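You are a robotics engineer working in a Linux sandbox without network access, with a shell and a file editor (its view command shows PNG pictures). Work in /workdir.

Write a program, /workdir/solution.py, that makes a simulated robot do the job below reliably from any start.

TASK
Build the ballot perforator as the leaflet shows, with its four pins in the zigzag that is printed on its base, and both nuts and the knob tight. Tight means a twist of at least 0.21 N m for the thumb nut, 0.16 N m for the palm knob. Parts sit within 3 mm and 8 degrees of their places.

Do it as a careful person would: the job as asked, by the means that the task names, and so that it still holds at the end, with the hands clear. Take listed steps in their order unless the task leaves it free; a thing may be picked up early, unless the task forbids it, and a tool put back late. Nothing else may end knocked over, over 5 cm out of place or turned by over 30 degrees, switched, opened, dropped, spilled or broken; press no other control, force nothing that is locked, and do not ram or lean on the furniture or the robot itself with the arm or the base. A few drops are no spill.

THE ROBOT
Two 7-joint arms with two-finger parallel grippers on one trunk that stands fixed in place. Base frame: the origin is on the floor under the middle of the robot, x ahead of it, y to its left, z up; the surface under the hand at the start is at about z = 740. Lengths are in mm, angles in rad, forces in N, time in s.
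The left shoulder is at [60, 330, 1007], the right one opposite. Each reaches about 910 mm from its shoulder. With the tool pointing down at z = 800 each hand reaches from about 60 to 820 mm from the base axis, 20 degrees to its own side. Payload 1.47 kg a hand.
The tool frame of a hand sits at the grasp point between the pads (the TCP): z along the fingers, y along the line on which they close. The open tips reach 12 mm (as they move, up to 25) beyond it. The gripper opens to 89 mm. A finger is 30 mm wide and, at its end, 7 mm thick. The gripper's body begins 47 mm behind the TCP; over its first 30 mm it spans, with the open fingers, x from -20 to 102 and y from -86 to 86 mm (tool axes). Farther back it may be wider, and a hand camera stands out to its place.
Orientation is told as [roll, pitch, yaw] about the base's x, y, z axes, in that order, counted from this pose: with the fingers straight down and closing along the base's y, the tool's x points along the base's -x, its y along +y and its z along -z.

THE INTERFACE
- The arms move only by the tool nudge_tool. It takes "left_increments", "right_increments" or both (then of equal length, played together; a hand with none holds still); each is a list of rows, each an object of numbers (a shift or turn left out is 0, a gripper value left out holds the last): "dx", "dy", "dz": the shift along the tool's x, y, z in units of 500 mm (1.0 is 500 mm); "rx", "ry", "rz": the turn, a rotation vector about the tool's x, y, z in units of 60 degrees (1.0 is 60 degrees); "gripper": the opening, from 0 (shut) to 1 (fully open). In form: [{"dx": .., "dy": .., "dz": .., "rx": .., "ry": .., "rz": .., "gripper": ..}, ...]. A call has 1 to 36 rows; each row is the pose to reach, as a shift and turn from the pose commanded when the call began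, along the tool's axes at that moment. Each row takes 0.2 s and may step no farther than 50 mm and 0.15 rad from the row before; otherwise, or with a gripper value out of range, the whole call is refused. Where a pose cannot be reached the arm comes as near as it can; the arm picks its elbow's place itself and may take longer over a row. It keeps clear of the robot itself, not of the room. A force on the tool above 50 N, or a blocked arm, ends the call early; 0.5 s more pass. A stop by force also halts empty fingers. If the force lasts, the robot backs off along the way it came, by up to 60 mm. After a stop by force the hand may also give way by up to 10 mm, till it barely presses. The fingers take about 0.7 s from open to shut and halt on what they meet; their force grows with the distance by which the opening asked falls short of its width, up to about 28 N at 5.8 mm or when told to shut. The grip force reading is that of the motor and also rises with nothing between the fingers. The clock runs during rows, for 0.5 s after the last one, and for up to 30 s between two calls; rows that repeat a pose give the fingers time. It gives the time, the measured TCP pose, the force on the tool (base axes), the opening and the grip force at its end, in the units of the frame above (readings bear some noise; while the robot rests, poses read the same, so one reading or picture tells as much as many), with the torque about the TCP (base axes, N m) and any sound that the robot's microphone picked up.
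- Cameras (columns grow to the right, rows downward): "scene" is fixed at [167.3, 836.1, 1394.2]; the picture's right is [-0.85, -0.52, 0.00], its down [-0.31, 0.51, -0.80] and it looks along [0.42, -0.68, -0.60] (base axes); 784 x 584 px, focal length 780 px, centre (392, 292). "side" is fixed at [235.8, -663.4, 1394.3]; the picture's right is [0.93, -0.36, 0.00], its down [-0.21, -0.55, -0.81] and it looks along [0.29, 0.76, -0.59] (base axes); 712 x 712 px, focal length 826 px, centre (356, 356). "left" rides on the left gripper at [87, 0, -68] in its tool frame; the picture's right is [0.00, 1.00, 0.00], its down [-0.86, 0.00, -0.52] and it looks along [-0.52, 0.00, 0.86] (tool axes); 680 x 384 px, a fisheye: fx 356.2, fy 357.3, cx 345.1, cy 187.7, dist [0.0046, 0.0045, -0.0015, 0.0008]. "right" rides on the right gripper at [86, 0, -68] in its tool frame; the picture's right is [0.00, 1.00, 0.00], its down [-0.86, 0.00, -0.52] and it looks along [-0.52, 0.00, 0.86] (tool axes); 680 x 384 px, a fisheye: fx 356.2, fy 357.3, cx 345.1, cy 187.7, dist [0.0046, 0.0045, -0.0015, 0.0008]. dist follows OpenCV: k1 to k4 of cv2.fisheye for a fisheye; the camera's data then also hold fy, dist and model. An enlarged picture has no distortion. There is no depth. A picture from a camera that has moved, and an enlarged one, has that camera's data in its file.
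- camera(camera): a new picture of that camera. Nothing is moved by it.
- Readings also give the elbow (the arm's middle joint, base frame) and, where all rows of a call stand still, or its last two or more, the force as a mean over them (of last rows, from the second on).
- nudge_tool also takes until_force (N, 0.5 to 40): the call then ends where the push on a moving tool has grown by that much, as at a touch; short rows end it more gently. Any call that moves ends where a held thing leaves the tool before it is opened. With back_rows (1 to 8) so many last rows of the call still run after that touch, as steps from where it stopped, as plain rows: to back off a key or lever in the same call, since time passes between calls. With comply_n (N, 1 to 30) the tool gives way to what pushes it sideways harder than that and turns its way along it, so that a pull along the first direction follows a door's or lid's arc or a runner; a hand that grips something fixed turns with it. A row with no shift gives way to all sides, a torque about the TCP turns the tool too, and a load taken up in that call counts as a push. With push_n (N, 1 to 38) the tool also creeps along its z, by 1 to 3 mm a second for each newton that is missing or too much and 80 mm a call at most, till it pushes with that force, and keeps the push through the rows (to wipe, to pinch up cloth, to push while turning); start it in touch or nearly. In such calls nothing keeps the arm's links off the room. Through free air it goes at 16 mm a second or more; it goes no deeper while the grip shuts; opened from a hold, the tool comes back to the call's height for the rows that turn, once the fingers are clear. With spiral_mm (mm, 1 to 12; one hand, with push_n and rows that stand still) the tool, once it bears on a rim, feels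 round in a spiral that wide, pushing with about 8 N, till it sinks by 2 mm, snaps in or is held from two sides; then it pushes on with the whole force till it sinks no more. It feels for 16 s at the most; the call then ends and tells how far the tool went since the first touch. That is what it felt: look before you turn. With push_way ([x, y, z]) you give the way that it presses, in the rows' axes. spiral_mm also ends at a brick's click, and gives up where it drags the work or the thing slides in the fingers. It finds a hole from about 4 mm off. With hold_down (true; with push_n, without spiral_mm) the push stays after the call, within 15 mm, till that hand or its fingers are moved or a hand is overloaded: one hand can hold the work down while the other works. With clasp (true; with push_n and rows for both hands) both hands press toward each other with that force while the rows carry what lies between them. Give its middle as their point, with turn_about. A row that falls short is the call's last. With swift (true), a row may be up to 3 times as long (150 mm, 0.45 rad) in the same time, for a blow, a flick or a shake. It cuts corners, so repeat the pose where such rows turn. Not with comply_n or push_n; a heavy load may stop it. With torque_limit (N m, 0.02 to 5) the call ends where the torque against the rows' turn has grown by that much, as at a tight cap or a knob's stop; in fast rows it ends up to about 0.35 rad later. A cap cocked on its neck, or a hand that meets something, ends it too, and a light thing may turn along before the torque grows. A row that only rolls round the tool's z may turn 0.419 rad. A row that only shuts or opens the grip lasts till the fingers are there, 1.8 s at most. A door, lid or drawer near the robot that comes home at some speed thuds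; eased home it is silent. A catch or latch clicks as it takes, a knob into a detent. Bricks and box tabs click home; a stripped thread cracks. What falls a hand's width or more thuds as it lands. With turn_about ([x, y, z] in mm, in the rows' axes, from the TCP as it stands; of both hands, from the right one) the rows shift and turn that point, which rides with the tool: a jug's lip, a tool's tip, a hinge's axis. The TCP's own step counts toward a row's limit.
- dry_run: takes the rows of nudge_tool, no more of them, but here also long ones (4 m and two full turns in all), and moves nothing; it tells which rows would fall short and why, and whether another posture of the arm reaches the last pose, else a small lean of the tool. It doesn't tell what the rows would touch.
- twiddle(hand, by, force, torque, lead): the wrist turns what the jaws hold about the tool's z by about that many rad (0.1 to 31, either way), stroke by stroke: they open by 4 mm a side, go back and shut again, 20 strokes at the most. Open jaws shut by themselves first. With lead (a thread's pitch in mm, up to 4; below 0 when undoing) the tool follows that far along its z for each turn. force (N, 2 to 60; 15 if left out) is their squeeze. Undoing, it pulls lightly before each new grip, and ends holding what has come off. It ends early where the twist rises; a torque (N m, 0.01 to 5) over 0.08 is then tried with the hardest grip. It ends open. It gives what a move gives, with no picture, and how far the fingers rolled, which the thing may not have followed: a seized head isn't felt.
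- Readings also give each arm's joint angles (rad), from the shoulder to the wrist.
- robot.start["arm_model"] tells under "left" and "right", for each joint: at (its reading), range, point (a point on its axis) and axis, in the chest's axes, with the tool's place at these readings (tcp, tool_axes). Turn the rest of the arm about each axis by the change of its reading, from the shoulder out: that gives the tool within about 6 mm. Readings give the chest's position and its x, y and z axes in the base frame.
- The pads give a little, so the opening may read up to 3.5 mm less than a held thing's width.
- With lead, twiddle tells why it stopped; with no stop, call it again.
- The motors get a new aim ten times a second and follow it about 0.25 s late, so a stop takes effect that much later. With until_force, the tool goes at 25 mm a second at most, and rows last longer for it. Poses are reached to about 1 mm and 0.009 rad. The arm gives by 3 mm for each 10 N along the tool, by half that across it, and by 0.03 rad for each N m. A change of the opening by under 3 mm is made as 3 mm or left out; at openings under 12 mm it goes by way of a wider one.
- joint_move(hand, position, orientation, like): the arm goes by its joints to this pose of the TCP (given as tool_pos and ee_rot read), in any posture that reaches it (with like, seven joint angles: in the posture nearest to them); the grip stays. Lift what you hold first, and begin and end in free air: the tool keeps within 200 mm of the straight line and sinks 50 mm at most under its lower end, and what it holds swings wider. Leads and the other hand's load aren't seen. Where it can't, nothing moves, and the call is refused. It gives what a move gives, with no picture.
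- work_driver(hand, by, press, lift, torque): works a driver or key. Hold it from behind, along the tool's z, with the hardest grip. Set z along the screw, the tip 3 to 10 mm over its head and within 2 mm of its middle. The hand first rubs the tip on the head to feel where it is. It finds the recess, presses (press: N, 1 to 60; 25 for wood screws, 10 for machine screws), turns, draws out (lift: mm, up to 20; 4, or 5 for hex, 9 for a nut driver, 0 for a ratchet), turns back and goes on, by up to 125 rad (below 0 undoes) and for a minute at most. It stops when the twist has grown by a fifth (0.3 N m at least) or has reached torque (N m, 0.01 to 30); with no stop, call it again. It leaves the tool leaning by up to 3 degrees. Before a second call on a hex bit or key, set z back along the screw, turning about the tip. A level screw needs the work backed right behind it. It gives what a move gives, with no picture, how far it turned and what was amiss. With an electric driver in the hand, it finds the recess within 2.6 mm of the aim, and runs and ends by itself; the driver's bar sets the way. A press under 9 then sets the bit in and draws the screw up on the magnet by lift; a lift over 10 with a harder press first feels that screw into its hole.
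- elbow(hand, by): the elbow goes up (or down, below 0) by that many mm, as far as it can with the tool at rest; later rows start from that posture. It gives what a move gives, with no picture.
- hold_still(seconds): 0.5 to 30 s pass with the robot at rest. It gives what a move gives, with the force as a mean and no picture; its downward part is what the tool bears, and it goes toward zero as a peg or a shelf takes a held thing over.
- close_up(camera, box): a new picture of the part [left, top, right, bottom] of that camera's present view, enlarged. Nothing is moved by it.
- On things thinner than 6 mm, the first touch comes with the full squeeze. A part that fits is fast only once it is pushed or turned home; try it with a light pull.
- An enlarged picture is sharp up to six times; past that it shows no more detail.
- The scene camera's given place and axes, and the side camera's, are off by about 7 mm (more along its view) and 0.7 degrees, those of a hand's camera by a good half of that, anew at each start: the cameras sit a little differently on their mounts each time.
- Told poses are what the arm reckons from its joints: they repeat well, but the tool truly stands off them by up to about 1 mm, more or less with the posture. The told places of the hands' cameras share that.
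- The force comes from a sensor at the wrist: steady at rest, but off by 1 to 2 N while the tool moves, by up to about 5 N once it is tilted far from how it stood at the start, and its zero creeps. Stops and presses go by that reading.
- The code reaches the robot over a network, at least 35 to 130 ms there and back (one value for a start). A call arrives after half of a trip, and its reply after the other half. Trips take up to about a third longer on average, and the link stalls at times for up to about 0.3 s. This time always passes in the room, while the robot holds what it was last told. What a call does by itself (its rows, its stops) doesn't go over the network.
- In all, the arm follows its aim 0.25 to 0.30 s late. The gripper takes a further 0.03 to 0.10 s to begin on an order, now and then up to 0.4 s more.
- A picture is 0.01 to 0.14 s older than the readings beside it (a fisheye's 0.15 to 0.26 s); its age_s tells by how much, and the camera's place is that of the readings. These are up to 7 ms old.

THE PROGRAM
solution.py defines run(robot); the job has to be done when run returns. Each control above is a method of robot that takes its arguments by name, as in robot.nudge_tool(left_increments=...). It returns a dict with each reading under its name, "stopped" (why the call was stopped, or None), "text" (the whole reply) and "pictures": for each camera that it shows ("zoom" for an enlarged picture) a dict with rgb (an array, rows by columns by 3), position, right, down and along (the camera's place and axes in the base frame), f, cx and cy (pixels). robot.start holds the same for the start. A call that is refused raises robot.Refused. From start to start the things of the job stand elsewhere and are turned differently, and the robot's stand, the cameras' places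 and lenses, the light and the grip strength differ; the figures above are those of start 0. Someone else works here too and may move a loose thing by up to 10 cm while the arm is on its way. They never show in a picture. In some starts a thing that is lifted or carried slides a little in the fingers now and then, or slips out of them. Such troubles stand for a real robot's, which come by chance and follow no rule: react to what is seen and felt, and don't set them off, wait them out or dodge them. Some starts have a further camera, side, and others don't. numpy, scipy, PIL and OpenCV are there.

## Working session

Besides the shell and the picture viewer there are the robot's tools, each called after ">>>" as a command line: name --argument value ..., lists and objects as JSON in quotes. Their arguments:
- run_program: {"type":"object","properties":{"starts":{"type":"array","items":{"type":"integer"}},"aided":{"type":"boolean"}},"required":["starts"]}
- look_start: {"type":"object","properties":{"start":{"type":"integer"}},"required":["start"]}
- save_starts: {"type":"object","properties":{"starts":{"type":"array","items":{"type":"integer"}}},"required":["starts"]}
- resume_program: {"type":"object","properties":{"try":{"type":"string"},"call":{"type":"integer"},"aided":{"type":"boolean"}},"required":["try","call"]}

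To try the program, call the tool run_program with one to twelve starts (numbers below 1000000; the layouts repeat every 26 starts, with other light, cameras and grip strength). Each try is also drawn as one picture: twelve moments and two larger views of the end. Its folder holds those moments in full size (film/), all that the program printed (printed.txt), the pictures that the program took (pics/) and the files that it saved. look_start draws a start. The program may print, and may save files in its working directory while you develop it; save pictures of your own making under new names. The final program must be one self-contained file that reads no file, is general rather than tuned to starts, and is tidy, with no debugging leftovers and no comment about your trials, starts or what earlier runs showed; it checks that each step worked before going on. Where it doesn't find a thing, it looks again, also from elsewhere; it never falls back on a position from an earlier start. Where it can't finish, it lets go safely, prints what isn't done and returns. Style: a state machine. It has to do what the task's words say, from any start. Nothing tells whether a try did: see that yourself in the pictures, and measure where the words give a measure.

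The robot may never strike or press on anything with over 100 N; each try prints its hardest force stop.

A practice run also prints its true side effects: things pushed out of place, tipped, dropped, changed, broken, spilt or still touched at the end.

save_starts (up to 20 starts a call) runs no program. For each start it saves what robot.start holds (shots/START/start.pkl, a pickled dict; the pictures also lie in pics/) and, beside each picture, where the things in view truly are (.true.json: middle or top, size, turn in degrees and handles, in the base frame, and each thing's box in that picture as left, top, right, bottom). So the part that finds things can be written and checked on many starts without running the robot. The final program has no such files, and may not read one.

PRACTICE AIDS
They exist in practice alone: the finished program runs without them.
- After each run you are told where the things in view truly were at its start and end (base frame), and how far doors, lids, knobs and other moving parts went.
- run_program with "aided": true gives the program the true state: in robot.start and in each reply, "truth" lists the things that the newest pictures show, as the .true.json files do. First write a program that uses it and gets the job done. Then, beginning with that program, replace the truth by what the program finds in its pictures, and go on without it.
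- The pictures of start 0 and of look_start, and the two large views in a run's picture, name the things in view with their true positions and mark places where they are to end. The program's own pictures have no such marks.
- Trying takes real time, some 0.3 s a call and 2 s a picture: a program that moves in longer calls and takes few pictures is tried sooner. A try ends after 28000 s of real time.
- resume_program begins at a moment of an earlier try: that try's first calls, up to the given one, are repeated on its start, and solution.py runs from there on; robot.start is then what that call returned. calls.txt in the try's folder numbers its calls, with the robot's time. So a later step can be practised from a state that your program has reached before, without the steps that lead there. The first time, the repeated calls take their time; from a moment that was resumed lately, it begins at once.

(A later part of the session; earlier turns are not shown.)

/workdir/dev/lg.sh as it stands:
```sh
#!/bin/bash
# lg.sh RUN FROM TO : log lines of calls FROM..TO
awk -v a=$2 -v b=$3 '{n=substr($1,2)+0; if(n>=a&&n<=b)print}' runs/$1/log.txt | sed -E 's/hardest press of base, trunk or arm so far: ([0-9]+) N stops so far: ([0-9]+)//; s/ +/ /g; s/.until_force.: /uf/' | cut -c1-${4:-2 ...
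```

```bash
cd /workdir; cat src/70_job.py
```

```text
# ---------------------------------------------------------------------------------------------- the job

KIT = {LEAFLET: 1, BASE: 1, GUIDE: 1, CARRIER: 1, PRESS: 1, DIE: 1, BLOCK: 1, REST: 2, KNOB: 1, NUT: 2, SLEEVE: 2, PIN: 4}
SURVEY = {"left": ((430, 540), (600, 540), (770, 540), (760, 340), (600, 340), (430, 340), (430, 140), (600, 140), (750, 140)),
          "right": ((430, -270), (600, -270), (780, -270), (770, -60), (600, -60), (430, -60))}
PATIENCE = 12  # setbacks and detours that one part may take
THREAD_FOOT = 86.0  # where the posts widen below their thread


@dataclass(eq=False)
class Seat:
    """Where a part belongs, in the base's frame, and how far above that it meets its post or hole."""
    kind: Kind
    at: tuple
    lead_in: float


def leaflet_order(zigzag):
    def on_posts(kind, height, places=(0,)):
        return [Seat(kind, (x, 0, height), POST_TOP - height) for x in places]

    both = (-POST_X, POST_X)
    return (on_posts(DIE, 20) + on_posts(GUIDE, 28) + on_posts(SLEEVE, 38, both) + on_posts(CARRIER, 58)
            + [Seat(PIN, (x, y, 72), 34) for x, y in zigzag]
            + on_posts(PRESS, 78) + on_posts(NUT, 86, both) + [Seat(KNOB, (0, 0, 86), 13)])


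class Job:
    """The state machine: each state is a method that does one step, checks it and returns the next state."""

    def __init__(self, robot):
        self.link = Link(robot)
        self.hands = [Hand(self.link, side) for side in HANDS]
        self.hand = self.hands[0]
        self.things, self.base = [], None  # what stands on the table, apart from the parts that are fitted
        self.views = []  # the newest pictures of the whole table
        self.open_seats, self.filled = [], []
        self.part = self.take = self.leave = self.seat = None
        self.attempts = self.detours = 0

    def run(self):
        state = self.survey
        while state:
            try:
                state = state()
            except Setback as setback:
                print(f"Setback: {setback}.")
                self.attempts += 1
                state = self.recover
            if self.attempts > PATIENCE:
                break
        self.finish()

    # ------------------------------------------------------------------ helpers

    def seated(self, seat):
        return Thing(seat.kind, self.base.pose @ pose(seat.at))

    def around(self, *left_out):
        return [thing for thing in self.things if thing not in left_out] + [
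            self.seated(seat) for seat in self.filled if seat not in left_out]

    def ground(self, *left_out):
        return Ground(self.around(*left_out))

    def missing(self, kind):
        return KIT[kind] - sum(thing.kind is kind for thing in self.around())

    def use(self, hand):
        """Makes a hand the working one, with the other out of its way."""
        for other in self.hands:
            if other is not hand:
                other.park(self.ground())
        self.hand = hand

    def go(self, reach, tool=None, opening=None):
        self.use(reach.hand)
        if opening is not None:
            self.hand.grip(opening)
        self.hand.travel(self.ground(), reach.tool if tool is None else tool, reach.joints)

    def sweep(self):
        """Takes pictures of the whole table, from a little elsewhere at each attempt."""
        shift = 35 * min(self.attempts, 1) * turn(Z, 2.4 * self.attempts) @ X
        self.views = []
        for hand in self.hands:
            self.use(hand)
            for x, y in SURVEY[hand.side]:
                hand.travel(self.ground(), hand.facing(np.array([x, y, TABLE]) + shift, np.pi, rad(31), 350))
                hand.grip(hand.OPEN)
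                self.views.append(hand.look())

    def walk_round(self, hands, thing, sides, border):
        """Pictures of a thing, all with one camera, from several sides: bearing, lean and distance."""
        views = []
        for bearing, lean, distance in sides:
            self.go(viewpoint([self.hand] if views else hands, self.ground(), thing, distance, bearing, lean), opening=Hand.OPEN)
            views.append(self.hand.look(thing, border))
        return views

    def examine(self, part):
        """Looks closely at where a part may lie in any attitude, and takes note of it if it does."""
        sides = [(bearing, 0.0, 160 + 0.6 * part.kind.size) for bearing in (3.1, 1.6, 4.7)]
        part.pose, quality = orient(part, self.walk_round(self.hands, part, sides, 30), self.around())
        print('HUNT', part.kind.name, '%.2f' % quality, part.middle, 'tilt %.0f' % np.degrees(angle_between(part.pose[:3, 2], Z)))
        if quality > SURE + 0.05:
            self.things.append(part)

    def goals(self, part):
        """Where a part may go: to its seat, or to the table for a better grip; one that is upside down, first on its side."""
        kind, ground, detour = part.kind, self.ground(part), 4.0 + 6 * self.detours
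        seats = [seat for seat in self.open_seats if seat.kind is kind]
        poses = np.concatenate([raised(self.seated(seat).pose, drop) @ spins(kind) for drop in kind.drops for seat in seats])
        goals = [Goal(poses, 0.08 * np.repeat(kind.drops, len(poses) // len(kind.drops)), seats[0].lead_in + 30, True),
                 table_goal(ground, kind, spin(Y, kind.tilt), detour)]
        if kind.round and part.pose[2, 2] < -0.5:
            goals += [table_goal(ground, kind, spin(Y, rad(tilt)), detour + cost) for tilt, cost in ((72, 12), (84, 17))]
        return goals + [table_goal(ground, kind, part.pose, detour + 35)]

    def let_go(self, rise):
        hand = self.hand
        self.part = hand.held
        hand.grip(hand.load.kind.width + RELEASE)
        hand.load = None
        self.things.append(self.part)
        hand.move(raised(hand.aim, rise), 20)

    def feel_load(self):
        """Measures how the part lies in the fingers, in which it may have slid."""
        hand = self.hand
        view = hand.look(hand.held, 10)
        held, axes = Thing(hand.load.kind, view.tool @ hand.load.pose), view.tool[:3, :3]
        where, quality = fit(held, [view], [], 5, (1.5, 1, 1.5, 1.5, 3, 1.5), axes)
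        slid, better = best_fit(fit(Thing(held.kind, spin(axes[:, 1], rad(angle), carry(held.pose, held.kind.waist * Z)) @ held.pose),
                                    [view], [], 14, (5, 1, 5, 4, 7, 2), axes) for angle in (0, -12, 12, -26, 26))
        if better > quality + 0.07:
            where, quality = slid, better
        hand.load.pose = inv(view.tool) @ where
        return quality

    def sight_base(self, kind):
        """Measures where the assembly stands, by the plate that a kind of part goes into or else by the base."""
        seat = next((seat for seat in self.filled if seat.kind is {PIN: CARRIER, KNOB: PRESS}.get(kind)), None)
        anchor = self.seated(seat) if seat else self.base
        others = [*self.around(seat, anchor), self.hand.held]
        where, quality = fit(anchor, [self.hand.look(anchor, 10)], others, 6, (2, 2, 1, 0.15, 0.15, 1))
        if quality < SURE:
            raise Setback("the base is not where it was")
        self.base.pose = where @ inv(anchor.pose) @ self.base.pose

    def tool_at(self, height):
        """The tool's pose that has the held part so high over its seat."""
        return self.base.pose @ raised(self.target, height) @ inv(self.hand.load.pose)

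    def height(self, part):
        """How high a part is over the seat in hand."""
        return carry(inv(self.seated(self.seat).pose), part.middle)[2] - part.kind.middle[2]

    def feel_through(self, level):
        """Lowers the held part a little below a level; where it bears on a rim, shifts it about till it sinks."""
        hand, target = self.hand, self.target
        if hand.slide(self.tool_at(level + 2), 3, rest=3, until_force=6):
            return False
        free = hand.force[2]
        for shift in np.vstack([np.zeros(3), *(circle(0, radius, 0.9)[:, :3] for radius in (0.8, 1.5, 2.2))]):
            self.target = pose(shift) @ target
            hand.slide(self.tool_at(level - 3), 1.5, rest=3)
            if hand.force[2] - free < 1.2 and self.height(hand.held) < level - 1.8:
                print('probed', self.seat.kind.name, level, shift[:2], inv(hand.aim)[:3, :3] @ self.base.pose[:3, :3] @ shift)
                return True
        return False

    # ------------------------------------------------------------------ states: knowing the table

    def survey(self):
        self.sweep()
        for hand in self.hands:
            hand.camera.table_hue = table_hue([view for view in self.views if view.camera is hand.camera])
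        self.things = find(LEAFLET, self.views, [], 1)
        self.things += find(BASE, self.views, self.things, 1)
        if self.missing(BASE):
            raise Setback("the base is not to be seen")
        self.base = self.things[-1]
        return self.study_base

    def study_base(self):
        close = []
        for hand in self.hands[::-1]:
            sides = np.array([(1.2, 0.3, 270), (2.6, -0.1, 250), (3.7, 0.55, 290), (5.1, 0.1, 260)]) + (0.5 * self.attempts, 0, 0)
            close += self.walk_round([hand], self.base, sides, 15)
            misses = calibrate(hand.camera, self.base, close[-4:], [])
            print(misses)
            if np.sum(misses < 1) < 3:
                raise Setback("the pictures of the base do not agree")
        zigzag = read_zigzag(self.base, close)
        if zigzag is None:
            raise Setback("the zigzag cannot be read")
        self.open_seats = leaflet_order(zigzag)
        for kind in KIT:
            self.things += find(kind, self.views, self.things, self.missing(kind))
        return self.hunt

    def search(self):
        """Looks over the whole table again, and forgets what is no longer in its place."""
        self.sweep()
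        self.things = [thing for thing in self.things
                       if thing.kind in (LEAFLET, BASE) or presence(thing, self.views, self.around()) > SURE]
        for kind in (LEAFLET, BLOCK, REST):
            self.things += find(kind, self.views, self.around(), self.missing(kind))
        return self.hunt

    def hunt(self):
        """Takes a close look at each spot that has the colour of a missing part."""
        for kind in (kind for kind in KIT if kind.width and self.missing(kind)):
            for where, _ in list(likely_places(kind, self.views, self.around(), self.missing(kind) + 3)):
                if self.missing(kind):
                    self.examine(Thing(kind, where))
        return self.choose

    def recover(self):
        hand = self.hand
        if not self.open_seats:
            return self.survey
        if hand.holding:
            return self.inspect
        hand.load = None
        return self.verify if self.seat else self.search

    # ------------------------------------------------------------------ states: taking a part

    def plan(self, part, hands):
        """The best way to take a part, and its cost with what has to follow."""
        ground = self.ground(part)
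        return best_take(ways_to_take(hands, ground, part), ground, part, self.goals(part))

    def choose(self):
        if not self.open_seats:
            return None
        kind, self.seat = self.open_seats[0].kind, None
        plans = [(part, *self.plan(part, self.hands)) for part in self.things if part.kind is kind]
        if not plans:
            raise Setback(f"no {kind.name} is to be seen")
        self.part, self.take, _ = min(plans, key=lambda plan: plan[2])
        return self.approach if self.take else self.shove

    def shove(self):
        """Pushes a part that no grip reaches to a better place."""
        plans = [plan for hand in self.hands for plan in ways_to_shove(hand, self.ground(self.part), self.part)]
        if not plans:
            raise Setback(f"the {self.part.kind.name} is out of reach")
        way, stroke = min(plans, key=lambda plan: plan[0].cost)
        print('SHOVE', self.part.kind.name, self.part.middle, way.cost, stroke)
        self.go(way, backed(way.tool, STANDOFF), 0)
        if not self.hand.slide(way.tool, 3, until_force=4):
            self.hand.slide(pose(stroke) @ way.tool, 4, until_force=15)
        self.hand.move(backed(self.hand.aim, STANDOFF))
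        self.things.remove(self.part)
        self.attempts += 1
        return self.search

    def approach(self):
        part = self.part
        self.go(self.take, backed(self.take.tool, STANDOFF), part.kind.width + 12)
        view, others = self.hand.look(part, 15), self.around(part)
        rolls = spin(X, rad([0, -7, 7] if part.kind in PLATES else [0]))
        part.pose, quality = best_fit(measure(Thing(part.kind, where), [view], others, 3) for where in part.pose @ rolls)
        if quality < SURE:
            self.things.remove(part)
            raise Setback(f"the {part.kind.name} is not where it was")
        take, _ = self.plan(part, [self.hand])
        step, self.take = inv(self.take.tool) @ (take or self.take).tool, take
        if take and norm(place(step)) < 25 and norm(rotvec(step)) < 0.3:
            return self.pick
        self.attempts += 0.25
        return self.approach if take else self.choose

    def pick(self):
        hand, part, tool = self.hand, self.part, self.take.tool
        hand.grip(self.take.opening)
        hand.move(backed(tool, 40))
        if hand.slide(backed(tool, 4), 5, until_force=6):
            hand.move(backed(tool, STANDOFF))
            self.things.remove(part)
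            raise Setback(f"something is in the way to the {part.kind.name}")
        hand.slide(tool, 1, until_force=4)
        hand.grip(0)
        hand.load = Thing(part.kind, inv(hand.pose) @ part.pose)
        self.things.remove(part)
        if not hand.holding:
            hand.load = None
            hand.grip(self.take.opening)
            hand.move(backed(tool, STANDOFF))
            raise Setback(f"the grip has missed the {part.kind.name}")
        hand.move(raised(hand.aim, 35), 12)
        self.gripped_at = self.attempts
        return self.inspect

    def inspect(self):
        """Sees how the part is held, and decides where it goes; after two setbacks with one grip, to the table."""
        quality = self.feel_load()
        hand, goals = self.hand, self.goals(self.hand.held)
        if quality < SURE - 0.1 or self.attempts >= self.gripped_at + 2:
            goals = goals[1:]
        ways = [(way, goal) for goal in goals if (way := way_to_leave(hand, self.ground(), hand.load, goal))]
        if not ways:
            raise Setback(f"there is no place for the {hand.load.kind.name}")
        self.leave, goal = min(ways, key=lambda pair: pair[0].cost - 2.5 * pair[1].fitting)
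        self.target = goal.poses[self.leave.index]
        return self.align if goal.fitting else self.set_down

    def set_down(self):
        hand, tool = self.hand, self.leave.tool
        self.go(self.leave, raised(tool, STANDOFF))
        if not hand.slide(raised(tool, 4), 5, until_force=6):
            hand.slide(raised(tool, -3), 1, until_force=3)
        self.let_go(STANDOFF)
        self.detours += 1
        self.attempts += 1
        kind = self.part.kind
        self.part.pose = pose((*carry(self.target, kind.middle)[:2], TABLE)) @ kind.lying(self.target)
        if self.target[2, 3] > self.part.pose[2, 3] + 1 or abs(self.target[2, 2] - np.cos(kind.tilt)) > 0.02:
            self.things.remove(self.part)
            self.examine(self.part)
        return self.choose

    # ------------------------------------------------------------------ states: fitting a part

    def align(self):
        hand, kind = self.hand, self.hand.load.kind
        target = inv(self.base.pose) @ self.target
        seat = min((seat for seat in self.open_seats if seat.kind is kind), key=lambda seat: norm(place(target) - seat.at))
        self.drop = target[2, 3] - seat.at[2]
        self.target = raised(target, -self.drop)
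        hover, sides = self.tool_at(seat.lead_in + 30), []
        if kind in PLATES:  # a plate hides the base, so that is looked at from one side
            tools = pose(np.array([[-100.0], [100], [-75], [75]]) * self.base.pose[:3, 1]) @ hover
            sides = reaches(hand, self.ground(), tools, np.where(hand.clear(self.ground(), tools, 11), (0, 1, 1, 2), np.inf))
        self.go(*sides[:1] or (self.leave, hover))
        self.sight_base(kind)
        self.go(self.leave, self.tool_at(seat.lead_in + 15))
        self.seat = seat
        self.feel_load()
        return self.start_thread if kind in TIGHT else self.insert

    def insert(self):
        hand, seat = self.hand, self.seat
        levels = [seat.lead_in - 1.5] if seat.kind is PIN else [seat.lead_in - 1, THREAD_FOOT - seat.at[2]]
        if not all(self.feel_through(level) for level in levels):
            hand.slide(self.tool_at(seat.lead_in + 15), 5)
            raise Setback(f"the {seat.kind.name} does not go in")
        if not hand.slide(self.tool_at(self.drop + 2), 4.0, until_force=5):
            hand.slide(self.tool_at(self.drop), 1.0, until_force=4)
        self.let_go(seat.lead_in + 30)
        return self.verify

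    def start_thread(self):
        """Sets a nut or the knob on its thread."""
        hand, seat = self.hand, self.seat
        hand.move(self.tool_at(seat.lead_in + 3), 10)
        stopped = hand.slide(self.tool_at(seat.lead_in - 10), 1.0, until_force=4)
        print('entered', seat.lead_in - self.height(hand.held), stopped)
        self.strokes = 0
        return self.screw

    def screw(self):
        """One stroke; where the twist rises, it goes on slowly till the part is tight."""
        hand, seat, kind = self.hand, self.seat, self.seat.kind
        centre = carry(hand.aim @ hand.load.pose, kind.waist * Z)
        idle = hand.torque(centre)
        stopped = hand.wind(centre, free_turn(hand, self.ground(), centre, kind.width, 1), push_n=4, torque_limit=0.1)
        print('twist', hand.torque(centre) - idle, idle, 'height', self.height(hand.held))
        tight = False
        for _ in range(8 if stopped else 0):
            if hand.torque(centre) - idle > 1.35 * TIGHT[kind]:
                tight = True
                break
            hand.wind(centre, 0.08, 0.02)
            print('twist', hand.torque(centre) - idle, 'height', self.height(hand.held))
        self.part = hand.held
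        hand.grip(kind.width + RELEASE)
        hand.load = None
        hand.aim = raised(hand.aim, hand.pose[2, 3] - hand.aim[2, 3])
        self.strokes += 1
        if tight or self.strokes > 24:
            hand.move(raised(hand.aim, 40))
            where, q = fit(self.part, [hand.look(self.part, 12)], self.around(), 6, (.5, .5, 3, 0, 0, 0))
            print('TIGHT', tight, 'seen height', self.height(Thing(kind, where)))
            return self.done
        return self.regrip

    def regrip(self):
        """Winds the open hand back, and takes the nut or knob again, square and centred."""
        hand, part = self.hand, self.part
        kind, centre = part.kind, carry(part.pose, part.kind.waist * Z)
        views = [hand.look(part, 12)]
        hand.wind(centre, -free_turn(hand, self.ground(), centre, kind.width + RELEASE, -1))
        views.append(hand.look(part, 12))
        part.pose, quality = fit(Thing(kind, pose(place(part.pose))), views, self.around(), 6, (1.5, 1.5, 3, 1, 1, 0))
        print('seen %.2f' % quality, place(inv(self.seated(self.seat).pose) @ part.pose), np.degrees(part.pose[:2, 2]))
        if quality < SURE:
            hand.move(raised(hand.aim, 40))
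            raise Setback(f"the {kind.name} has left its thread")
        tips = carry(part.pose, kind.waist * Z) - kind.depths[0] * Z
        hand.move(backed(pose(tips, turn(Z, heading(-hand.aim[:3, 0])) @ DOWN), tip_reach(kind.width)), 3)
        hand.grip(0)
        hand.load = Thing(kind, inv(hand.aim) @ part.pose)
        return self.screw

    def verify(self):
        seat = self.seat
        part = self.seated(seat)
        if self.part in self.things:
            self.things.remove(self.part)
        view = self.hand.look(Thing(seat.kind, raised(part.pose, 10)), 25)
        part.pose, quality = best_fit(fit(Thing(seat.kind, raised(part.pose, height)), [view], self.around(), 8, (0.7, 0.7, 4, 1, 2, 0.5), part.pose[:3, :3])
                                      for height in np.arange(0, seat.lead_in, 8))
        print('VERIFY', seat.kind.name, '%.2f' % quality, place(inv(self.seated(seat).pose) @ part.pose))
        if quality < SURE + 0.1 or seat.kind in TIGHT:
            self.seat = None
            return self.search
        if self.height(part) < 2.5:
            return self.done
        self.part = part
        self.things.append(part)
        return self.press_home

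    def press_home(self):
        """Presses lightly on a part that has stuck above its seat; on a plate, at its higher end."""
        part = self.part
        along = np.sign(part.pose[2, 0]) * np.array([38, 30, 22]) if part.kind in PLATES else [0]
        way = way_to_press(self.hands, self.ground(), carry(part.pose, grid(along, [0], [part.kind.solids[0].hull[:, 2].max()])))
        if not way:
            raise Setback(f"the {part.kind.name} has stuck out of reach")
        above = raised(way.tool, 60)
        self.go(way, above, 0)
        for shift in (0 * X, X, -X, Y, -Y):
            if not self.hand.slide(pose(1.5 * shift) @ raised(way.tool, -4 - self.height(part)), 1.5, until_force=5):
                break
        self.hand.move(above)
        self.hand.grip(60)
        self.attempts += 1
        return self.verify

    def done(self):
        print(f"Fitted: {self.seat.kind.name}.")
        self.open_seats.remove(self.seat)
        self.filled.append(self.seat)
        self.seat, self.attempts, self.detours = None, 0, 0
        return self.choose

    def finish(self):
        self.use(None)


def run(robot):
    Job(robot).run()
```

```bash
cd /workdir; cat src/55_hand.py; cat src/35_parts.py; cat dev/dbg.py; tail -15 runs/015_start11/log.txt | cut -c1-250
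```

```text
# ---------------------------------------------------------------------------------------------- the hands

class Setback(Exception):
    """A step did not work as planned."""


class Refusal(Setback):
    """The robot would not make a move."""


class Link:
    """Calls the robot and keeps its newest readings."""

    def __init__(self, robot):
        self.robot, self.readings = robot, robot.start

    def call(self, name, **arguments):
        try:
            reply = getattr(self.robot, name)(**arguments)
        except self.robot.Refused as refusal:
            raise Refusal(f"{name} was refused: {refusal}") from None
        if "left_tool_pos" in reply:
            self.readings = reply
        return reply


def camera_pose(picture):
    axes = Rotation.from_matrix(np.c_[picture["right"], picture["down"], picture["along"]])
    return pose(picture["position"], axes.as_matrix())


def between(start, end, count):
    """Poses on the straight way from one pose to another, without the first."""
    step = inv(start) @ end
    return np.array([start @ twist(np.r_[place(step), rotvec(step)] * (k + 1) / count) for k in range(count)])


def backed(tool, distance):
    return tool @ pose(-distance * Z)


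class Hand:
    """One arm with its gripper and its camera."""

    OPEN = 89.0
    SKY = TABLE + 145  # above this, a hand is clear of everything but the leaflet

    def __init__(self, link, side):
        self.link, self.side, start = link, side, link.robot.start
        self.arm = Kinematics(start["arm_model"][side], pose(start["chest position"], np.array(start["chest axes"]).T))
        self.lens = start["pictures"][side]
        told = inv(self.pose) @ camera_pose(self.lens)
        self.camera = Camera(told, told)
        outward = np.sign(self.arm.shoulder[1])
        self.parked = pose((270, 530 * outward, 1060), turn(Z, np.pi) @ DOWN)
        self.aim = self.pose  # the pose last commanded, which the measured one scatters about
        self.load = None  # the thing in the fingers, with its pose in the tool frame

    def reading(self, name):
        return np.array(self.link.readings[f"{self.side}_{name}"], float)

    @property
    def pose(self):
        return pose(self.reading("tool_pos"), Rotation.from_euler("xyz", self.reading("ee_rot")).as_matrix() @ DOWN)

    @property
    def joints(self):
        return self.reading("joint angles")

    @property
    def opening(self):
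        return float(self.reading("grip_width"))

    @property
    def force(self):
        return self.reading("wrist_force")

    @property
    def held(self):
        return Thing(self.load.kind, self.pose @ self.load.pose)

    @property
    def holding(self):
        return self.load is not None and abs(self.opening - self.load.kind.width) < 4 and self.reading("grasp_force") > 8

    def check_load(self):
        if self.load and not self.holding:
            raise Setback(f"the {self.load.kind.name} is not in the fingers")

    def play(self, rows, **options):
        return self.link.call("nudge_tool", **{f"{self.side}_increments": rows}, **options)["stopped"]

    def glide(self, whole, count, rest, **options):
        """Plays a shift and turn in so many even rows, and some more at rest."""
        rows = np.minimum(np.arange(1, count + rest + 1) / count, 1)[:, None] * whole / np.repeat([500, rad(60)], 3)
        return self.play([dict(zip(("dx", "dy", "dz", "rx", "ry", "rz"), row)) for row in rows.tolist()], **options)

    def grip(self, opening):
        if opening == 0 or abs(opening - self.opening) > 2:
            self.play([{"gripper": float(min(opening / self.OPEN, 1.0))}])

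    def slide(self, target, pace=35.0, rest=0, **options):
        """Moves straight toward a pose, by so many mm a row, and rests for some rows; tells whether it was stopped."""
        start, step = self.aim, inv(self.aim) @ target
        whole = np.r_[place(step), rotvec(step)]
        count = int(min(max(norm(whole[:3]) / pace, norm(whole[3:]) / 0.13), 35 - rest)) + 1
        stopped = self.glide(whole, count, rest, **options)
        self.aim = target
        if stopped:
            got = place(inv(start) @ self.pose) @ whole[:3] / (whole[:3] @ whole[:3] + 1e-9)
            self.aim = start @ twist(np.clip(got, 0, 1) * whole) if "line" in stopped else self.pose
        self.check_load()
        return bool(stopped)

    def move(self, target, pace=35.0, rest=0):
        """Moves straight to a pose through free air."""
        for _ in range(2):
            if self.slide(target, pace, rest):
                raise Setback(f"the {self.side} arm was stopped on its way")
            if norm(place(self.pose) - place(target)) < 3:
                return
            self.aim = self.pose
        raise Setback(f"the {self.side} arm falls short of a pose")

    def wind(self, centre, angle, pace=0.145, **options):
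        """Turns the hand clockwise, seen from above, about the upright through a point; tells whether it was stopped."""
        local = inv(self.aim)
        stopped = self.glide(np.r_[0, 0, 0, -angle * local[:3, 2]], min(int(abs(angle) / pace) + 1, 36), 0,
                             turn_about=carry(local, centre).tolist(), **options)
        self.aim = self.pose if stopped else spin(Z, -angle, centre) @ self.aim
        return bool(stopped)

    def torque(self, centre):
        """The torque on the hand about the upright through a point."""
        return (self.reading("torque") + np.cross(place(self.pose) - centre, self.force))[2]

    def clear(self, ground, tools, margin):
        load = carry(self.load.pose, self.load.kind.skin) if self.load else np.zeros((0, 3))
        return ground.clears_hand(tools, self.opening, load, margin)

    def aloft(self, ground, tool, joints):
        """The nearest pose over a tool pose from which the arm may swing freely, and its posture."""
        inward = unit((self.arm.shoulder - place(tool)) * (1, 1, 0))
        shifts = grid((0, 40, 80, 130, 200), np.arange(0, 241, 20))
        tools = pose(shifts @ np.array([inward, Z])) @ tool
        postures, costs = self.arm.postures(tools, joints, 0.5)
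        costs = costs + norm(shifts * (1.5, 1)) / 40 + 50 * ~self.clear(ground, tools, 25)
        costs = costs + 20 * ~self.clear(Ground([]), raised(tools, TABLE - self.SKY), 1)
        for k in np.argsort(costs)[:np.isfinite(costs).sum()]:
            if self.clear(ground, between(tool, tools[k], 8), 3).all() and ground.arm_room(self.arm, postures[[k]]) > 0:
                return tools[k], postures[k]
        raise Setback(f"the {self.side} hand has no free way up")

    def joint_move(self, joints):
        """Goes to a posture, in stretches that are short enough for the tool to keep near a straight line."""
        tools = self.arm.forward(np.linspace(self.joints, joints, 11))[0]
        stray = place(tools) - np.linspace(place(tools[0]), place(tools[-1]), 11)
        stretches = int(np.sqrt(max(norm(stray).max() / 110, -stray[:, 2].min() / 25))) + 1
        for left, posture in zip(range(stretches)[::-1], np.linspace(self.joints, joints, stretches + 1)[1:]):
            tool = self.arm.forward(posture)[0]
            angles = Rotation.from_matrix(tool[:3, :3] @ DOWN).as_euler("xyz")
            try:
                stopped = self.link.call("joint_move", hand=self.side, position=place(tool).tolist(),
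                                         orientation=angles.tolist(), like=posture.tolist())["stopped"]
            except Refusal:
                if left:
                    continue
                self.arm.shunned.append(posture)
                raise
            self.aim = self.pose if stopped else tool
            self.check_load()
            if stopped:
                raise Setback(f"the {self.side} arm was stopped on its way")

    def swing(self, ground, joints):
        """Goes by the joints to a posture aloft, with the arm raised meanwhile if the direct way is not free."""
        for shoulder, elbow in sorted(grid((0, -0.2, -0.45, -0.8), (0, -0.3, 0.3, -0.7)), key=norm):
            stops = np.linspace(self.joints, joints, 7)[[0, 1, 5, 6]]
            stops[1:3] += (0, shoulder, 0, elbow, 0, 0, 0)
            postures = np.concatenate([np.linspace(a, b, n)[1:] for a, b, n in zip(stops, stops[1:], (6, 17, 6))])[:-1]
            if (np.all((postures > self.arm.limits[:, 0]) & (postures < self.arm.limits[:, 1]))
                    and ground.arm_room(self.arm, postures).min() > 0
                    and self.clear(ground, self.arm.forward(postures)[0], 15).all()):
                for stop in stops[1:] if shoulder or elbow else [joints]:
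                    self.joint_move(stop)
                return
        raise Setback(f"the {self.side} arm has no free way across")

    def travel(self, ground, target, joints=None):
        """Brings the hand to a pose in free air: straight if that is short and free, else up, across and down."""
        postures, costs = self.arm.postures(target[None], *((self.joints, 0.02) if joints is None else (joints, 0.5)))
        if np.isinf(costs[0]):
            raise Setback(f"the {self.side} arm cannot reach a pose")
        way = between(self.pose, target, 12)
        if not (np.abs(postures[0] - self.joints).max() < 0.7 and self.clear(ground, way, 5).all()):
            posture = self.aloft(ground, target, postures[0])[1]
            self.go_on(self.aloft(ground, self.aim, self.joints)[0])
            self.swing(ground, posture)
        self.go_on(target)

    def go_on(self, target):
        step = inv(self.aim) @ target
        if norm(place(step)) > 1 or norm(rotvec(step)) > 0.01:
            self.move(target)

    def park(self, ground):
        if norm(place(self.pose) - place(self.parked)) > 20:
            self.travel(ground, self.parked)

    def look(self, thing=None, border=8.0):
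        """An enlarged picture of a thing with a border of so many mm, or of the middle of the camera's view."""
        box = [148, 0, 532, 384]
        if thing:
            local = carry(inv(self.pose @ self.camera.mount) @ thing.pose, thing.kind.hull)
            pixels = ((self.lens["cx"], self.lens["cy"])
                      + self.lens["f"] * angle_between(local, Z)[:, None] * unit(local[:, :2])).clip(0, (680, 384))
            half = np.clip(np.ptp(pixels, axis=0).max() / 2 + border * self.lens["f"] / norm(local).min(), 48, 192)
            middle = ((pixels.min(0) + pixels.max(0)) / 2).clip(half, (680 - half, 384 - half))
            box = np.rint([*(middle - half), *(middle + half)]).astype(int).tolist()
        time.sleep(0.5)  # a picture is older than its readings, so the arm has to be at rest for a while
        picture = self.link.call("close_up", camera=self.side, box=box)["pictures"]["zoom"]
        opening = self.load.kind.width if self.load else self.opening
        return View(picture, self.camera, camera_pose(picture) @ inv(self.camera.told), opening)

    def facing(self, point, bearing, lean, distance):
        """Tool poses from which the camera has a point in the middle of its view."""
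        rotation = turn(Z, bearing) @ turn(Y, lean) @ DOWN
        return pose(point - rotation @ carry(self.camera.mount, distance * Z), rotation)


# ---------------------------------------------------------------------------------------------- the kit

@dataclass(eq=False)
class Kind:
    """A sort of thing: its shape, its colour and how it is handled."""
    name: str
    colour: str
    solids: list
    marks: list = field(default_factory=list)
    tilt: float = 0.0  # of its z axis, as it usually lies on the table
    width: float = 0.0  # between the pads
    waist: float = 0.0  # the height at which it is gripped
    depths: tuple = ()  # how far below its waist the fingers may reach, the best first
    drops: tuple = (0,)  # how far above its seat it may be let go, since its hole or post guides it from there

    def __post_init__(self):
        self.hull = np.concatenate([solid.hull for solid in self.solids])
        self.skin = np.concatenate([solid.skin(8.0) for solid in self.solids])
        self.middle = (self.hull.min(0) + self.hull.max(0)) / 2
        self.size = norm(np.ptp(self.hull, axis=0))
        self.round = isinstance(self.solids[0], Lathe)

    def lying(self, where):
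        """A pose turned like a given one, with the middle over the origin and the lowest point at its height."""
        rotation = where[:3, :3]
        return pose([*-(rotation @ self.middle)[:2], -np.min(self.hull @ rotation[2])], rotation)

    def entry(self, where, start, way, grow):
        start, way = carry(inv(where), start), way @ where[:3, :3]
        return np.min([solid.entry(start, way, grow) for solid in self.solids], 0)


TABLE = 740.0
POST_X, POST_TOP, BASE_TOP = 62.0, 105.0, 20.0
PIN_HOLES = grid((-33, -11, 11, 33), (-14, 14))
LABEL_DOTS = grid((-3.85, 15.0, 33.85, 52.7), (-41.85, -32.15))
POST_BORES = [(x, 0, 4.5) for x in (-POST_X, POST_X)]
PIN_TIP = np.array([0, 0, -40.0])


def drilled_plate(name, colour, thickness):
    holes = POST_BORES + [(x, y, 2.8) for x, y in PIN_HOLES]
    return Kind(name, colour, [Box((-75, -26, 0), (75, 26, thickness))], [Marks(thickness, holes)],
                width=52, waist=thickness / 2, depths=tuple(thickness / 2 - np.array([1.2, 2.2, 3.2, 4.2])))


BASE = Kind("base", "green",
            [Box((-94.8, -49.7, 0), (94.8, 49.7, BASE_TOP), fillet=4)]
            + [Lathe([(4, BASE_TOP), (4, POST_TOP - 2.7), (3, POST_TOP - 0.3)], (x, 0)) for x in (-POST_X, POST_X)],
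            [Marks(BASE_TOP, [(x, y, 3.7) for x, y in LABEL_DOTS], ((-65.1, 65.1), (-47.65, -26.35)))])
DIE = drilled_plate("die plate", "grey", 8)
GUIDE = drilled_plate("guide plate", "blue", 10)
CARRIER = drilled_plate("pin plate", "yellow", 8)
PRESS = Kind("press plate", "black",
             [Box((-75, -26, 0), (75, 26, 8)), Lathe([(3, 8), (3, 19), (2.2, 21)])],
             [Marks(8, POST_BORES)], width=52, waist=4, depths=DIE.depths)
SLEEVE = Kind("buffer sleeve", "red", [Lathe([(9.94, 0), (9.94, 18.5), (8.9, 20)])], [Marks(20, [(0, 0, 4.5)])],
              width=20, waist=11, depths=(7, 4, 1), drops=(0, 12, 24))
PIN = Kind("marking pin", "steel", [Lathe([(1.1, -40), (2.5, -37.8), (2.5, -6), (6, -6), (6, 5.8)])],
           tilt=rad(83.5), width=12, depths=(6, 5, 4), drops=(0, 3.5, 8, 13, 18))
NUT = Kind("thumb nut", "yellow", [Lathe([(8, 0), (8, 4.6), (14.7, 4.6), (14.7, 12.8), (13.7, 14)])],
           [Marks(14, [(0, 0, 4.2)])], width=29.5, waist=8.7, depths=(6.5, 4.5, 3.5))
KNOB = Kind("palm knob", "black", [Lathe([(9, 0), (9, 14), (18.85, 17.3), (18.85, 26.7), (14, 29.8), (3, 32)], smooth=True)],
            width=38, waist=22, depths=(12, 9, 6))
REST = Kind("plate rest", "wood",
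            [Box((56, -75, 0), (68, 75, 12)), Box((-56, -75, 0), (-68, 75, 12)), Box((-56, -12, 0), (56, 12, 4))])
BLOCK = Kind("pin block", "wood", [Box((-90, -22, 0), (90, 22, 30))],
             [Marks(30, [(x, 0, 3.2) for x in (-66, -22, 22, 66)])])
LEAFLET = Kind("leaflet", "paper", [Box((-210, 0, 0), (210, 2, 300), frame=spin(X, rad(-28)))])
PLATES = (DIE, GUIDE, CARRIER, PRESS)
TIGHT = {NUT: 0.21, KNOB: 0.16}  # N m


def tip_reach(opening):
    """How far the finger tips stand beyond the TCP: they advance on their links as they close."""
    return np.sqrt(54.7 ** 2 - (opening / 2 - 9.35) ** 2) - 30.04


@functools.cache
def gripper(opening):
    """The hand at an opening, in the tool frame; its first four solids are the fingers."""
    tip, y, sides = tip_reach(opening), opening / 2, (1, -1)
    solids = [Box((-15.5, s * y, tip - 40), (15.5, s * (y + 6.5), tip)) for s in sides]
    solids += [Box((-8, s * (y + 6), tip - 42), (8, s * (y + 13), tip - 8)) for s in sides]
    for s in sides:
        link = pose((0, s * (y + 10), tip - 46), turn(X, s * rad(45)))
        solids += [Box((-15, s * min(y + 2, 30), -50), (15, s * (y + 16), tip - 39)),
                   Box((-9, -7, -22), (9, 7, 0), frame=link),
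                   Box((-6, s * (y + 22), -90), (6, s * min(y + 52, 87), tip - 57))]
    solids += [Box((-25, -51, -90), (25, 51, -47)), Box((-36, -51, -160), (36, 51, -90)),
               Box((-56, -17, -121), (-30, 17, -80)), Box((-45, -55, -235), (45, 55, -160)),
               Box((-13, -13, -28), (13, 13, -2), frame=pose((86, 0, -68), turn(Y, rad(-31)))),
               Box((-70, -6, -28), (0, 6, -16), frame=pose((86, 0, -68), turn(Y, rad(-33))))]
    return Kind("gripper", "black", solids)


@dataclass(eq=False)
class Thing:
    kind: Kind
    pose: np.ndarray

    @property
    def middle(self):
        return carry(self.pose, self.kind.middle)




# ======================= development wrapper (not part of the final program)
import builtins, pickle, traceback, sys, io, base64, zlib
np.set_printoptions(precision=2, suppress=True, linewidth=200)
_out = open('log.txt', 'w'); _n = [0]; _fits = []; _views = {}; _first = []; _snaps = {}; _truth = []; _ev = []; _SNAP = []
def print(*a):
    builtins.print('#%d' % _n[0], *a, file=_out, flush=True)
    if str(a[0]).startswith(('Setback', 'Not done')): _ev.append('%d %s' % (_n[0], a[0].replace('Setback: ', '').replace('the ', '')[:34]))
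_call = Link.call
def _logged(self, name, **k):
    h = k.get('hand') or k.get('camera') or ('left' if 'left_increments' in k else 'right')
    rows = k.get(h + '_increments'); o = {a: b for a, b in k.items() if a not in ('hand', 'camera', 'position', 'orientation', 'like', 'box', 'turn_about') and 'incr' not in a}
    assert _n[0] < 2600, 'too many calls'
    try: r = _call(self, name, **k)
    except Setback as e: print('   REFUSED', name, e, np.array(k.get('like', [])), 'from', self.readings.get(h + '_joint angles')); raise
    _n[0] += 1
    if name != 'close_up':
        extra = [l for l in r['text'].split('\n') if l and not l.startswith(('left', 'right', 'chest', 'time', 'hardest', 'stops so', 'truth'))]
        print('   ', h[0], name[:5], len(rows) if rows else '', o or '', 'p', *r[h + '_tool_pos'], 'F', *r[h + '_wrist_force'], *(['T', *r[h + '_torque'], 'j7', r[h + '_joint angles'][6]] if 'turn_about' in k else []), 'w', r[h + '_grip_width'], r[h + '_grasp_force'], *[l.replace('the force on the tool changed by as much as was asked; the commanded pose now lies on the row\'s line, as far along as the tool got', 'FORCE')[:250] for l in extra])
        if any('leant' in l or 'blocked' in l for l in extra): print('TOUCH joints', r[h + '_joint angles']); _ev.append('%d TOUCH' % _n[0])
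    else:
        T = r.get('truth') or []
        for t in (T.get('things', []) if isinstance(T, dict) else T):
            if isinstance(t, dict) and 'centre' in t:
                if t['centre'][2] < 770 + 30 * ('base' in t['name']) and not any(u['name'] == t['name'] and norm(np.subtract(u['centre'], t['centre'])) < 4 for _, u in _truth) and _first: print('MOVED', t['name'], t['centre'], t.get('yaw'))
                _truth.append((_n[0], {a: t.get(a) for a in ('name', 'centre', 'yaw')}))
    return r
Link.call = _logged
_look = Hand.look
def _look2(self, *a, **k):
    v = _look(self, *a, **k); v.n = _n[0]; v.close = bool(a)
    cv2.imwrite('my%04d.jpg' % v.n, v.rgb[:, :, ::-1], [cv2.IMWRITE_JPEG_QUALITY, 97, cv2.IMWRITE_JPEG_SAMPLING_FACTOR, cv2.IMWRITE_JPEG_SAMPLING_FACTOR_444])
    _views[v.n] = dict(f=v.f, cx=v.centre[0] + .5, cy=v.centre[1] + .5, tool=v.tool, hand=self.side, w=self.load.kind.width if self.load else self.opening, close=v.close, by=sys._getframe(1).f_code.co_name)
    return v
Hand.look = _look2
_fit = fit; _best = {}
def fit(thing, views, others, reach, spread, axes=np.eye(3)):
    where, q = _fit(thing, views, others, reach, spread, axes); n = views[-1].n
    if views[0].close and sys._getframe(1).f_code.co_name not in ('calibrate', 'refit'):
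        F = pose(thing.middle, axes); D = inv(F) @ where @ inv(thing.pose) @ F
        if q > _best.get(n, -1) + 0.03 and _views[n]['by'] != 'walk_round': print('  fit', thing.kind.name, 'q %.2f' % q, place(D), np.degrees(rotvec(D))); _best[n] = q
        _fits.append(dict(n=n, kind=thing.kind.name, start=thing.pose, pose=where, q=q, others=[(o.kind.name, o.pose) for o in others if o is not thing], args=(reach, spread, axes)))
    return where, q
class _P(pickle.Pickler):
    def persistent_id(self, o): return o.name if isinstance(o, Kind) else 'link' if isinstance(o, Link) else 'none' if isinstance(o, View) or (isinstance(o, np.ndarray) and o.size > 50000) else 'cls' + o.__name__ if isinstance(o, type) and o in (Hand, Kinematics, Camera, Thing, Seat, Reach) else None
class _U(pickle.Unpickler):
    def persistent_load(self, p): return self.link if p == 'link' else None if p == 'none' else globals()[p[3:]] if p.startswith('cls') else next(k for k in KIT if k.name == p)
def _wrap(name):
    f = getattr(Job, name)
    def g(self):
        print(name)
        try: b = io.BytesIO(); _P(b).dump(self.__dict__); _snaps.setdefault(_n[0], (name, self.link.readings['time'], zlib.compress(b.getvalue())))
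        except Exception as e: print('SNAP', e)
        if name == 'choose':
            if not _first: _first.extend((t.kind.name, t.pose) for t in self.things)
            if len(self.around()) != 18: print('MISSING', [k.name for k in KIT if self.missing(k)])
        r = f(self)
        if name == 'choose' and self.take and self.open_seats: print('PART', self.part.kind.name, self.part.middle.round(), self.take.hand.side, 'cost %.1f' % self.take.cost, 'pitch/roll', np.degrees(np.arcsin(self.take.tool[2, :2])).round())
        return r
    setattr(Job, name, g)
_names = [n for n in Job.__dict__ if callable(getattr(Job, n))]
for _name in _names[_names.index('survey'):]:
    if getattr(Job, _name).__code__.co_argcount == 1: _wrap(_name)
def run(robot):
    t0 = time.time(); state = None
    if _SNAP:
        r = robot.start if 'left_tool_pos' in robot.start else robot.hold_still(seconds=0.5)
        _n[0], (name, _, blob) = min((pickle.loads(base64.b64decode(s)) for s in _SNAP), key=lambda s: abs(s[1][1] - r['time'])); _n[0] += r is not robot.start
        u = _U(io.BytesIO(zlib.decompress(blob))); u.link = Link(robot); u.link.readings = r
        job = Job.__new__(Job); job.__dict__.update(u.load()); state = getattr(job, name)
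    else: job = Job(robot)
    try:
        if state: job.survey = state
        job.run()
    except Exception: print(traceback.format_exc()); builtins.print(traceback.format_exc()[-200:])
    pickle.dump(dict(views=_views, fits=_fits, cams={h.side: (h.camera.told, h.camera.mount, h.camera.table_hue) for h in job.hands}, first=_first, snaps=_snaps, truth=_truth,
                     things=[(t.kind.name, t.pose) for t in job.around()]), open('dbg.pkl', 'wb'))
    builtins.print('filled', len(job.filled), 'real %.0f cpu %.0f' % (time.time() - t0, time.process_time()), 'events', len(_ev))
#328 press_home
#329     l nudge 1  p 511.0 192.9 911.0 F 0.4 0.3 -0.4 w 0.0 22.3
#330     l nudge 36 {'until_force': 5} p 511.1 192.9 844.0 F 0.3 0.4 -0.4 w 0.0 21.6
#331     l nudge 2  p 511.2 193.3 910.0 F 0.3 0.4 -0.9 w 0.0 21.8
#332     l nudge 1  p 511.1 193.4 910.5 F 0.4 0.2 -0.4 w 59.8 0.1
#332 verify
#333   fit marking pin q 0.75 [ 0.18 -0.18  0.97] [-0.26 -0.04 -0.  ]
#333 VERIFY marking pin 0.77 [ 0.93 -0.7   2.66]
#333 press_home
#334     l nudge 1  p 511.0 193.3 910.7 F 0.3 0.3 -0.5 w 0.0 20.8
#335     l nudge 36 {'until_force': 5} p 511.8 193.4 843.3 F 0.4 0.2 -0.3 w 0.0 21.8
#336     l nudge 2  p 510.6 193.2 909.6 F 0.3 0.2 -0.5 w 0.0 21.6
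#337     l nudge 1  p 510.8 193.0 910.1 F 0.3 0.4 -0.5 w 59.8 0.1
#337 finish
#338     l joint   p 269.5 530.5 1060.5 F 0.3 0.3 -0.5 w 59.8 0.1
```

```bash
cd /workdir; dev/lg.sh 015_start11 255 292 170; python dev/dv.py 015_start11 333 278
```

```text
#255 l nudge 3 p 602.8 231.0 802.7 F -0.1 0.0 -0.6 w 12.2 27.6
#255 inspect
#256 fit marking pin q 0.68 [ 0.46 -0.35 -0.52] [-0. 0.08 -0. ]
#256 align
#257 l nudge 4 p 602.2 231.3 921.8 F 0.1 -0.1 -1.0 w 12.2 27.9
#258 l joint p 551.9 204.8 881.1 F 0.1 0.2 -0.4 w 12.2 28.2
#259 l joint p 527.6 206.9 941.2 F 0.1 0.1 -0.6 w 12.2 28.2
#260 l nudge 2 p 527.6 206.7 881.0 F 0.4 0.0 0.0 w 12.2 27.7
#261 fit pin plate q 0.85 [ 0.56 -0.48 0.02] [-0.02 -0.01 -0.13]
#262 l nudge 1 p 528.0 206.6 865.9 F 0.1 0.0 -0.5 w 12.2 27.4
#263 fit marking pin q 0.85 [ 0.24 0.01 -0.18] [-0.01 0.26 -0.02]
#263 insert
#264 l nudge 8 {uf6} p 527.5 205.9 851.2 F 0.3 0.1 -0.3 w 12.2 28.0
#265 l nudge 7 p 527.4 206.2 846.9 F 0.3 0.0 -0.2 w 12.2 27.7
#265 probed marking pin 32.5 [0. 0.] [0. 0. 0.]
#266 l nudge 4 {uf5} p 527.5 205.8 831.7 F 0.0 0.2 -0.2 w 12.2 28.2
#267 l nudge 3 {uf4} p 527.3 206.2 829.8 F 0.0 0.3 -0.3 w 12.2 27.6
#268 l nudge 1 p 527.3 206.2 829.9 F 0.1 0.2 -0.1 w 21.3 0.1
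#269 l nudge 4 p 527.5 206.5 894.1 F 0.1 0.1 -0.1 w 21.3 0.0
#269 verify
#270 fit marking pin q 0.82 [-0.31 0.33 1.28] [ 0.02 -0.04 0. ]
#270 VERIFY marking pin 0.83 [-0.92 1.1 4.06]
#270 press_home
#271 l nudge 1 p 527.4 206.3 893.8 F 0.2 0.1 0.0 w 0.0 21.8
#272 l nudge 2 p 527.2 206.7 934.4 F 0.2 0.2 -0.3 w 0.0 21.4
#273 l joint p 512.9 195.5 912.1 F 0.1 -0.1 -0.4 w 0.0 21.5
#274 l nudge 36 {uf5} p 512.7 195.2 843.8 F 0.2 0.0 -0.2 w 0.0 22.2
#275 l nudge 2 p 512.3 195.5 911.8 F 0.0 0.2 -0.6 w 0.0 21.7
#276 l nudge 1 p 512.7 195.3 912.3 F 0.1 0.1 -0.3 w 59.8 0.1
#276 verify
#277 fit marking pin q 0.75 [ 0.07 -0.03 0.54] [-0.15 -0.16 -0. ]
#277 fit marking pin q 0.78 [ 0.37 -1.05 -12.71] [0.58 1.68 0. ]
#277 VERIFY marking pin 0.78 [ 0.85 -1.22 3.29]
#277 press_home
#278 l nudge 1 p 512.7 195.3 912.3 F -0.1 0.2 -0.4 w 0.0 22.0
#279 l nudge 3 p 510.7 193.8 911.1 F 0.0 0.1 -0.2 w 0.0 21.7
#280 l nudge 36 {uf5} p 510.5 193.6 843.3 F 0.1 0.2 -0.3 w 0.0 21.5
#281 l nudge 2 p 510.1 193.8 910.7 F 0.2 0.2 -0.6 w 0.0 22.0
#282 l nudge 1 p 510.2 193.2 910.8 F 0.1 0.1 -0.4 w 59.8 0.0
#282 verify
#283 fit marking pin q 0.74 [ 0.26 -0.08 1.01] [-0.16 -0.19 -0. ]
#283 VERIFY marking pin 0.76 [ 0.97 -0.66 2.78]
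#283 press_home
#284 l nudge 1 p 510.2 193.2 910.8 F 0.0 0.1 -0.5 w 0.0 21.2
#285 l nudge 36 {uf5} p 511.2 193.1 843.4 F 0.2 -0.1 -0.5 w 0.0 21.0
#286 l nudge 2 p 510.4 193.2 910.6 F 0.2 0.4 -0.6 w 0.0 21.0
#287 l nudge 1 p 510.7 193.0 910.6 F 0.3 0.1 -0.5 w 59.8 0.0
#287 verify
#288 fit marking pin q 0.74 [ 0.23 -0.17 1.1 ] [-0.24 -0.11 -0. ]
#288 VERIFY marking pin 0.76 [ 0.95 -0.68 2.77]
#288 press_home
#289 l nudge 1 p 510.6 193.0 910.5 F 0.2 0.3 -0.5 w 0.0 21.6
#290 l nudge 36 {uf5} p 511.2 193.0 843.1 F 0.2 0.3 -0.5 w 0.0 21.0
#291 l nudge 2 p 510.8 193.5 910.0 F 0.2 0.1 -0.5 w 0.0 21.7
#292 l nudge 1 p 510.5 193.2 910.7 F 0.3 0.2 -0.3 w 59.8 0.1
#292 verifyTraceback (most recent call last):
  File "/workdir/dev/dv.py", line 19, in <module>
    mont([r.pic(n) for n in N],'/workdir/v/a.png',c,min(600,1500//c),[str(n) for n in N])
          ~~~~~^^^
  File "/workdir/dev/dv.py", line 11, in pic
    v=s.view(n); F=[f for f in s.fits if f['n']==n]
  File "/workdir/dev/dv.py", line 8, in view
    z=dict(s.d['views'][n],rgb=cv2.imread(f'{s.dir}/my{n:04d}.jpg')[:,:,::-1].copy()); return View(z,s.cams[z['hand']],z['tool'],z['w'])
           ~~~~~~~~~~~~^^^
KeyError: 278
```

```bash
cd /workdir; python dev/dv.py 015_start11 261 270 333; cat dev/dv.py
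```

```text
"""offline helpers for runs made with dev/dbg.py;  CLI: dv.py run n1 n2 ... -> v/a.png with fit overlays"""
from ld import *
ALL={k.name:k for k in [*KINDS.values(),LEAFLET]}
class Run:
    def __init__(s,run):
        s.dir=sorted(glob.glob(f'/workdir/runs/{run}' if '_' in str(run) else f'/workdir/runs/*_start{run}'))[-1]; s.d=pickle.load(open(s.dir+'/dbg.pkl','rb')); s.cams={h:Camera(*c) for h,c in s.d['cams'].items()}; s.fits=s.d['fits']
    def view(s,n):
        z=dict(s.d['views'][n],rgb=cv2.imread(f'{s.dir}/my{n:04d}.jpg')[:,:,::-1].copy()); return View(z,s.cams[z['hand']],z['tool'],z['w'])
    def things(s,l): return [Thing(ALL[n],p) for n,p in l if n in ALL]
    def pic(s,n,crop=False):
        v=s.view(n); F=[f for f in s.fits if f['n']==n]
        if not F: return draw(v,[])
        best={}
        for f in sorted(F,key=lambda f:f['q']): best[f['kind']]=f
        T=[Thing(ALL[f['kind']],f['pose']) for f in best.values()]
        return draw(v,T,s.things(F[-1]['others']),crop=T[0] if crop else None)
if __name__=='__main__':
    r=Run(sys.argv[1]); N=list(map(int,sys.argv[2:])); c=min(len(N),4 if len(N)>6 else 3)
    mont([r.pic(n) for n in N],'/workdir/v/a.png',c,min(600,1500//c),[str(n) for n in N])
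```

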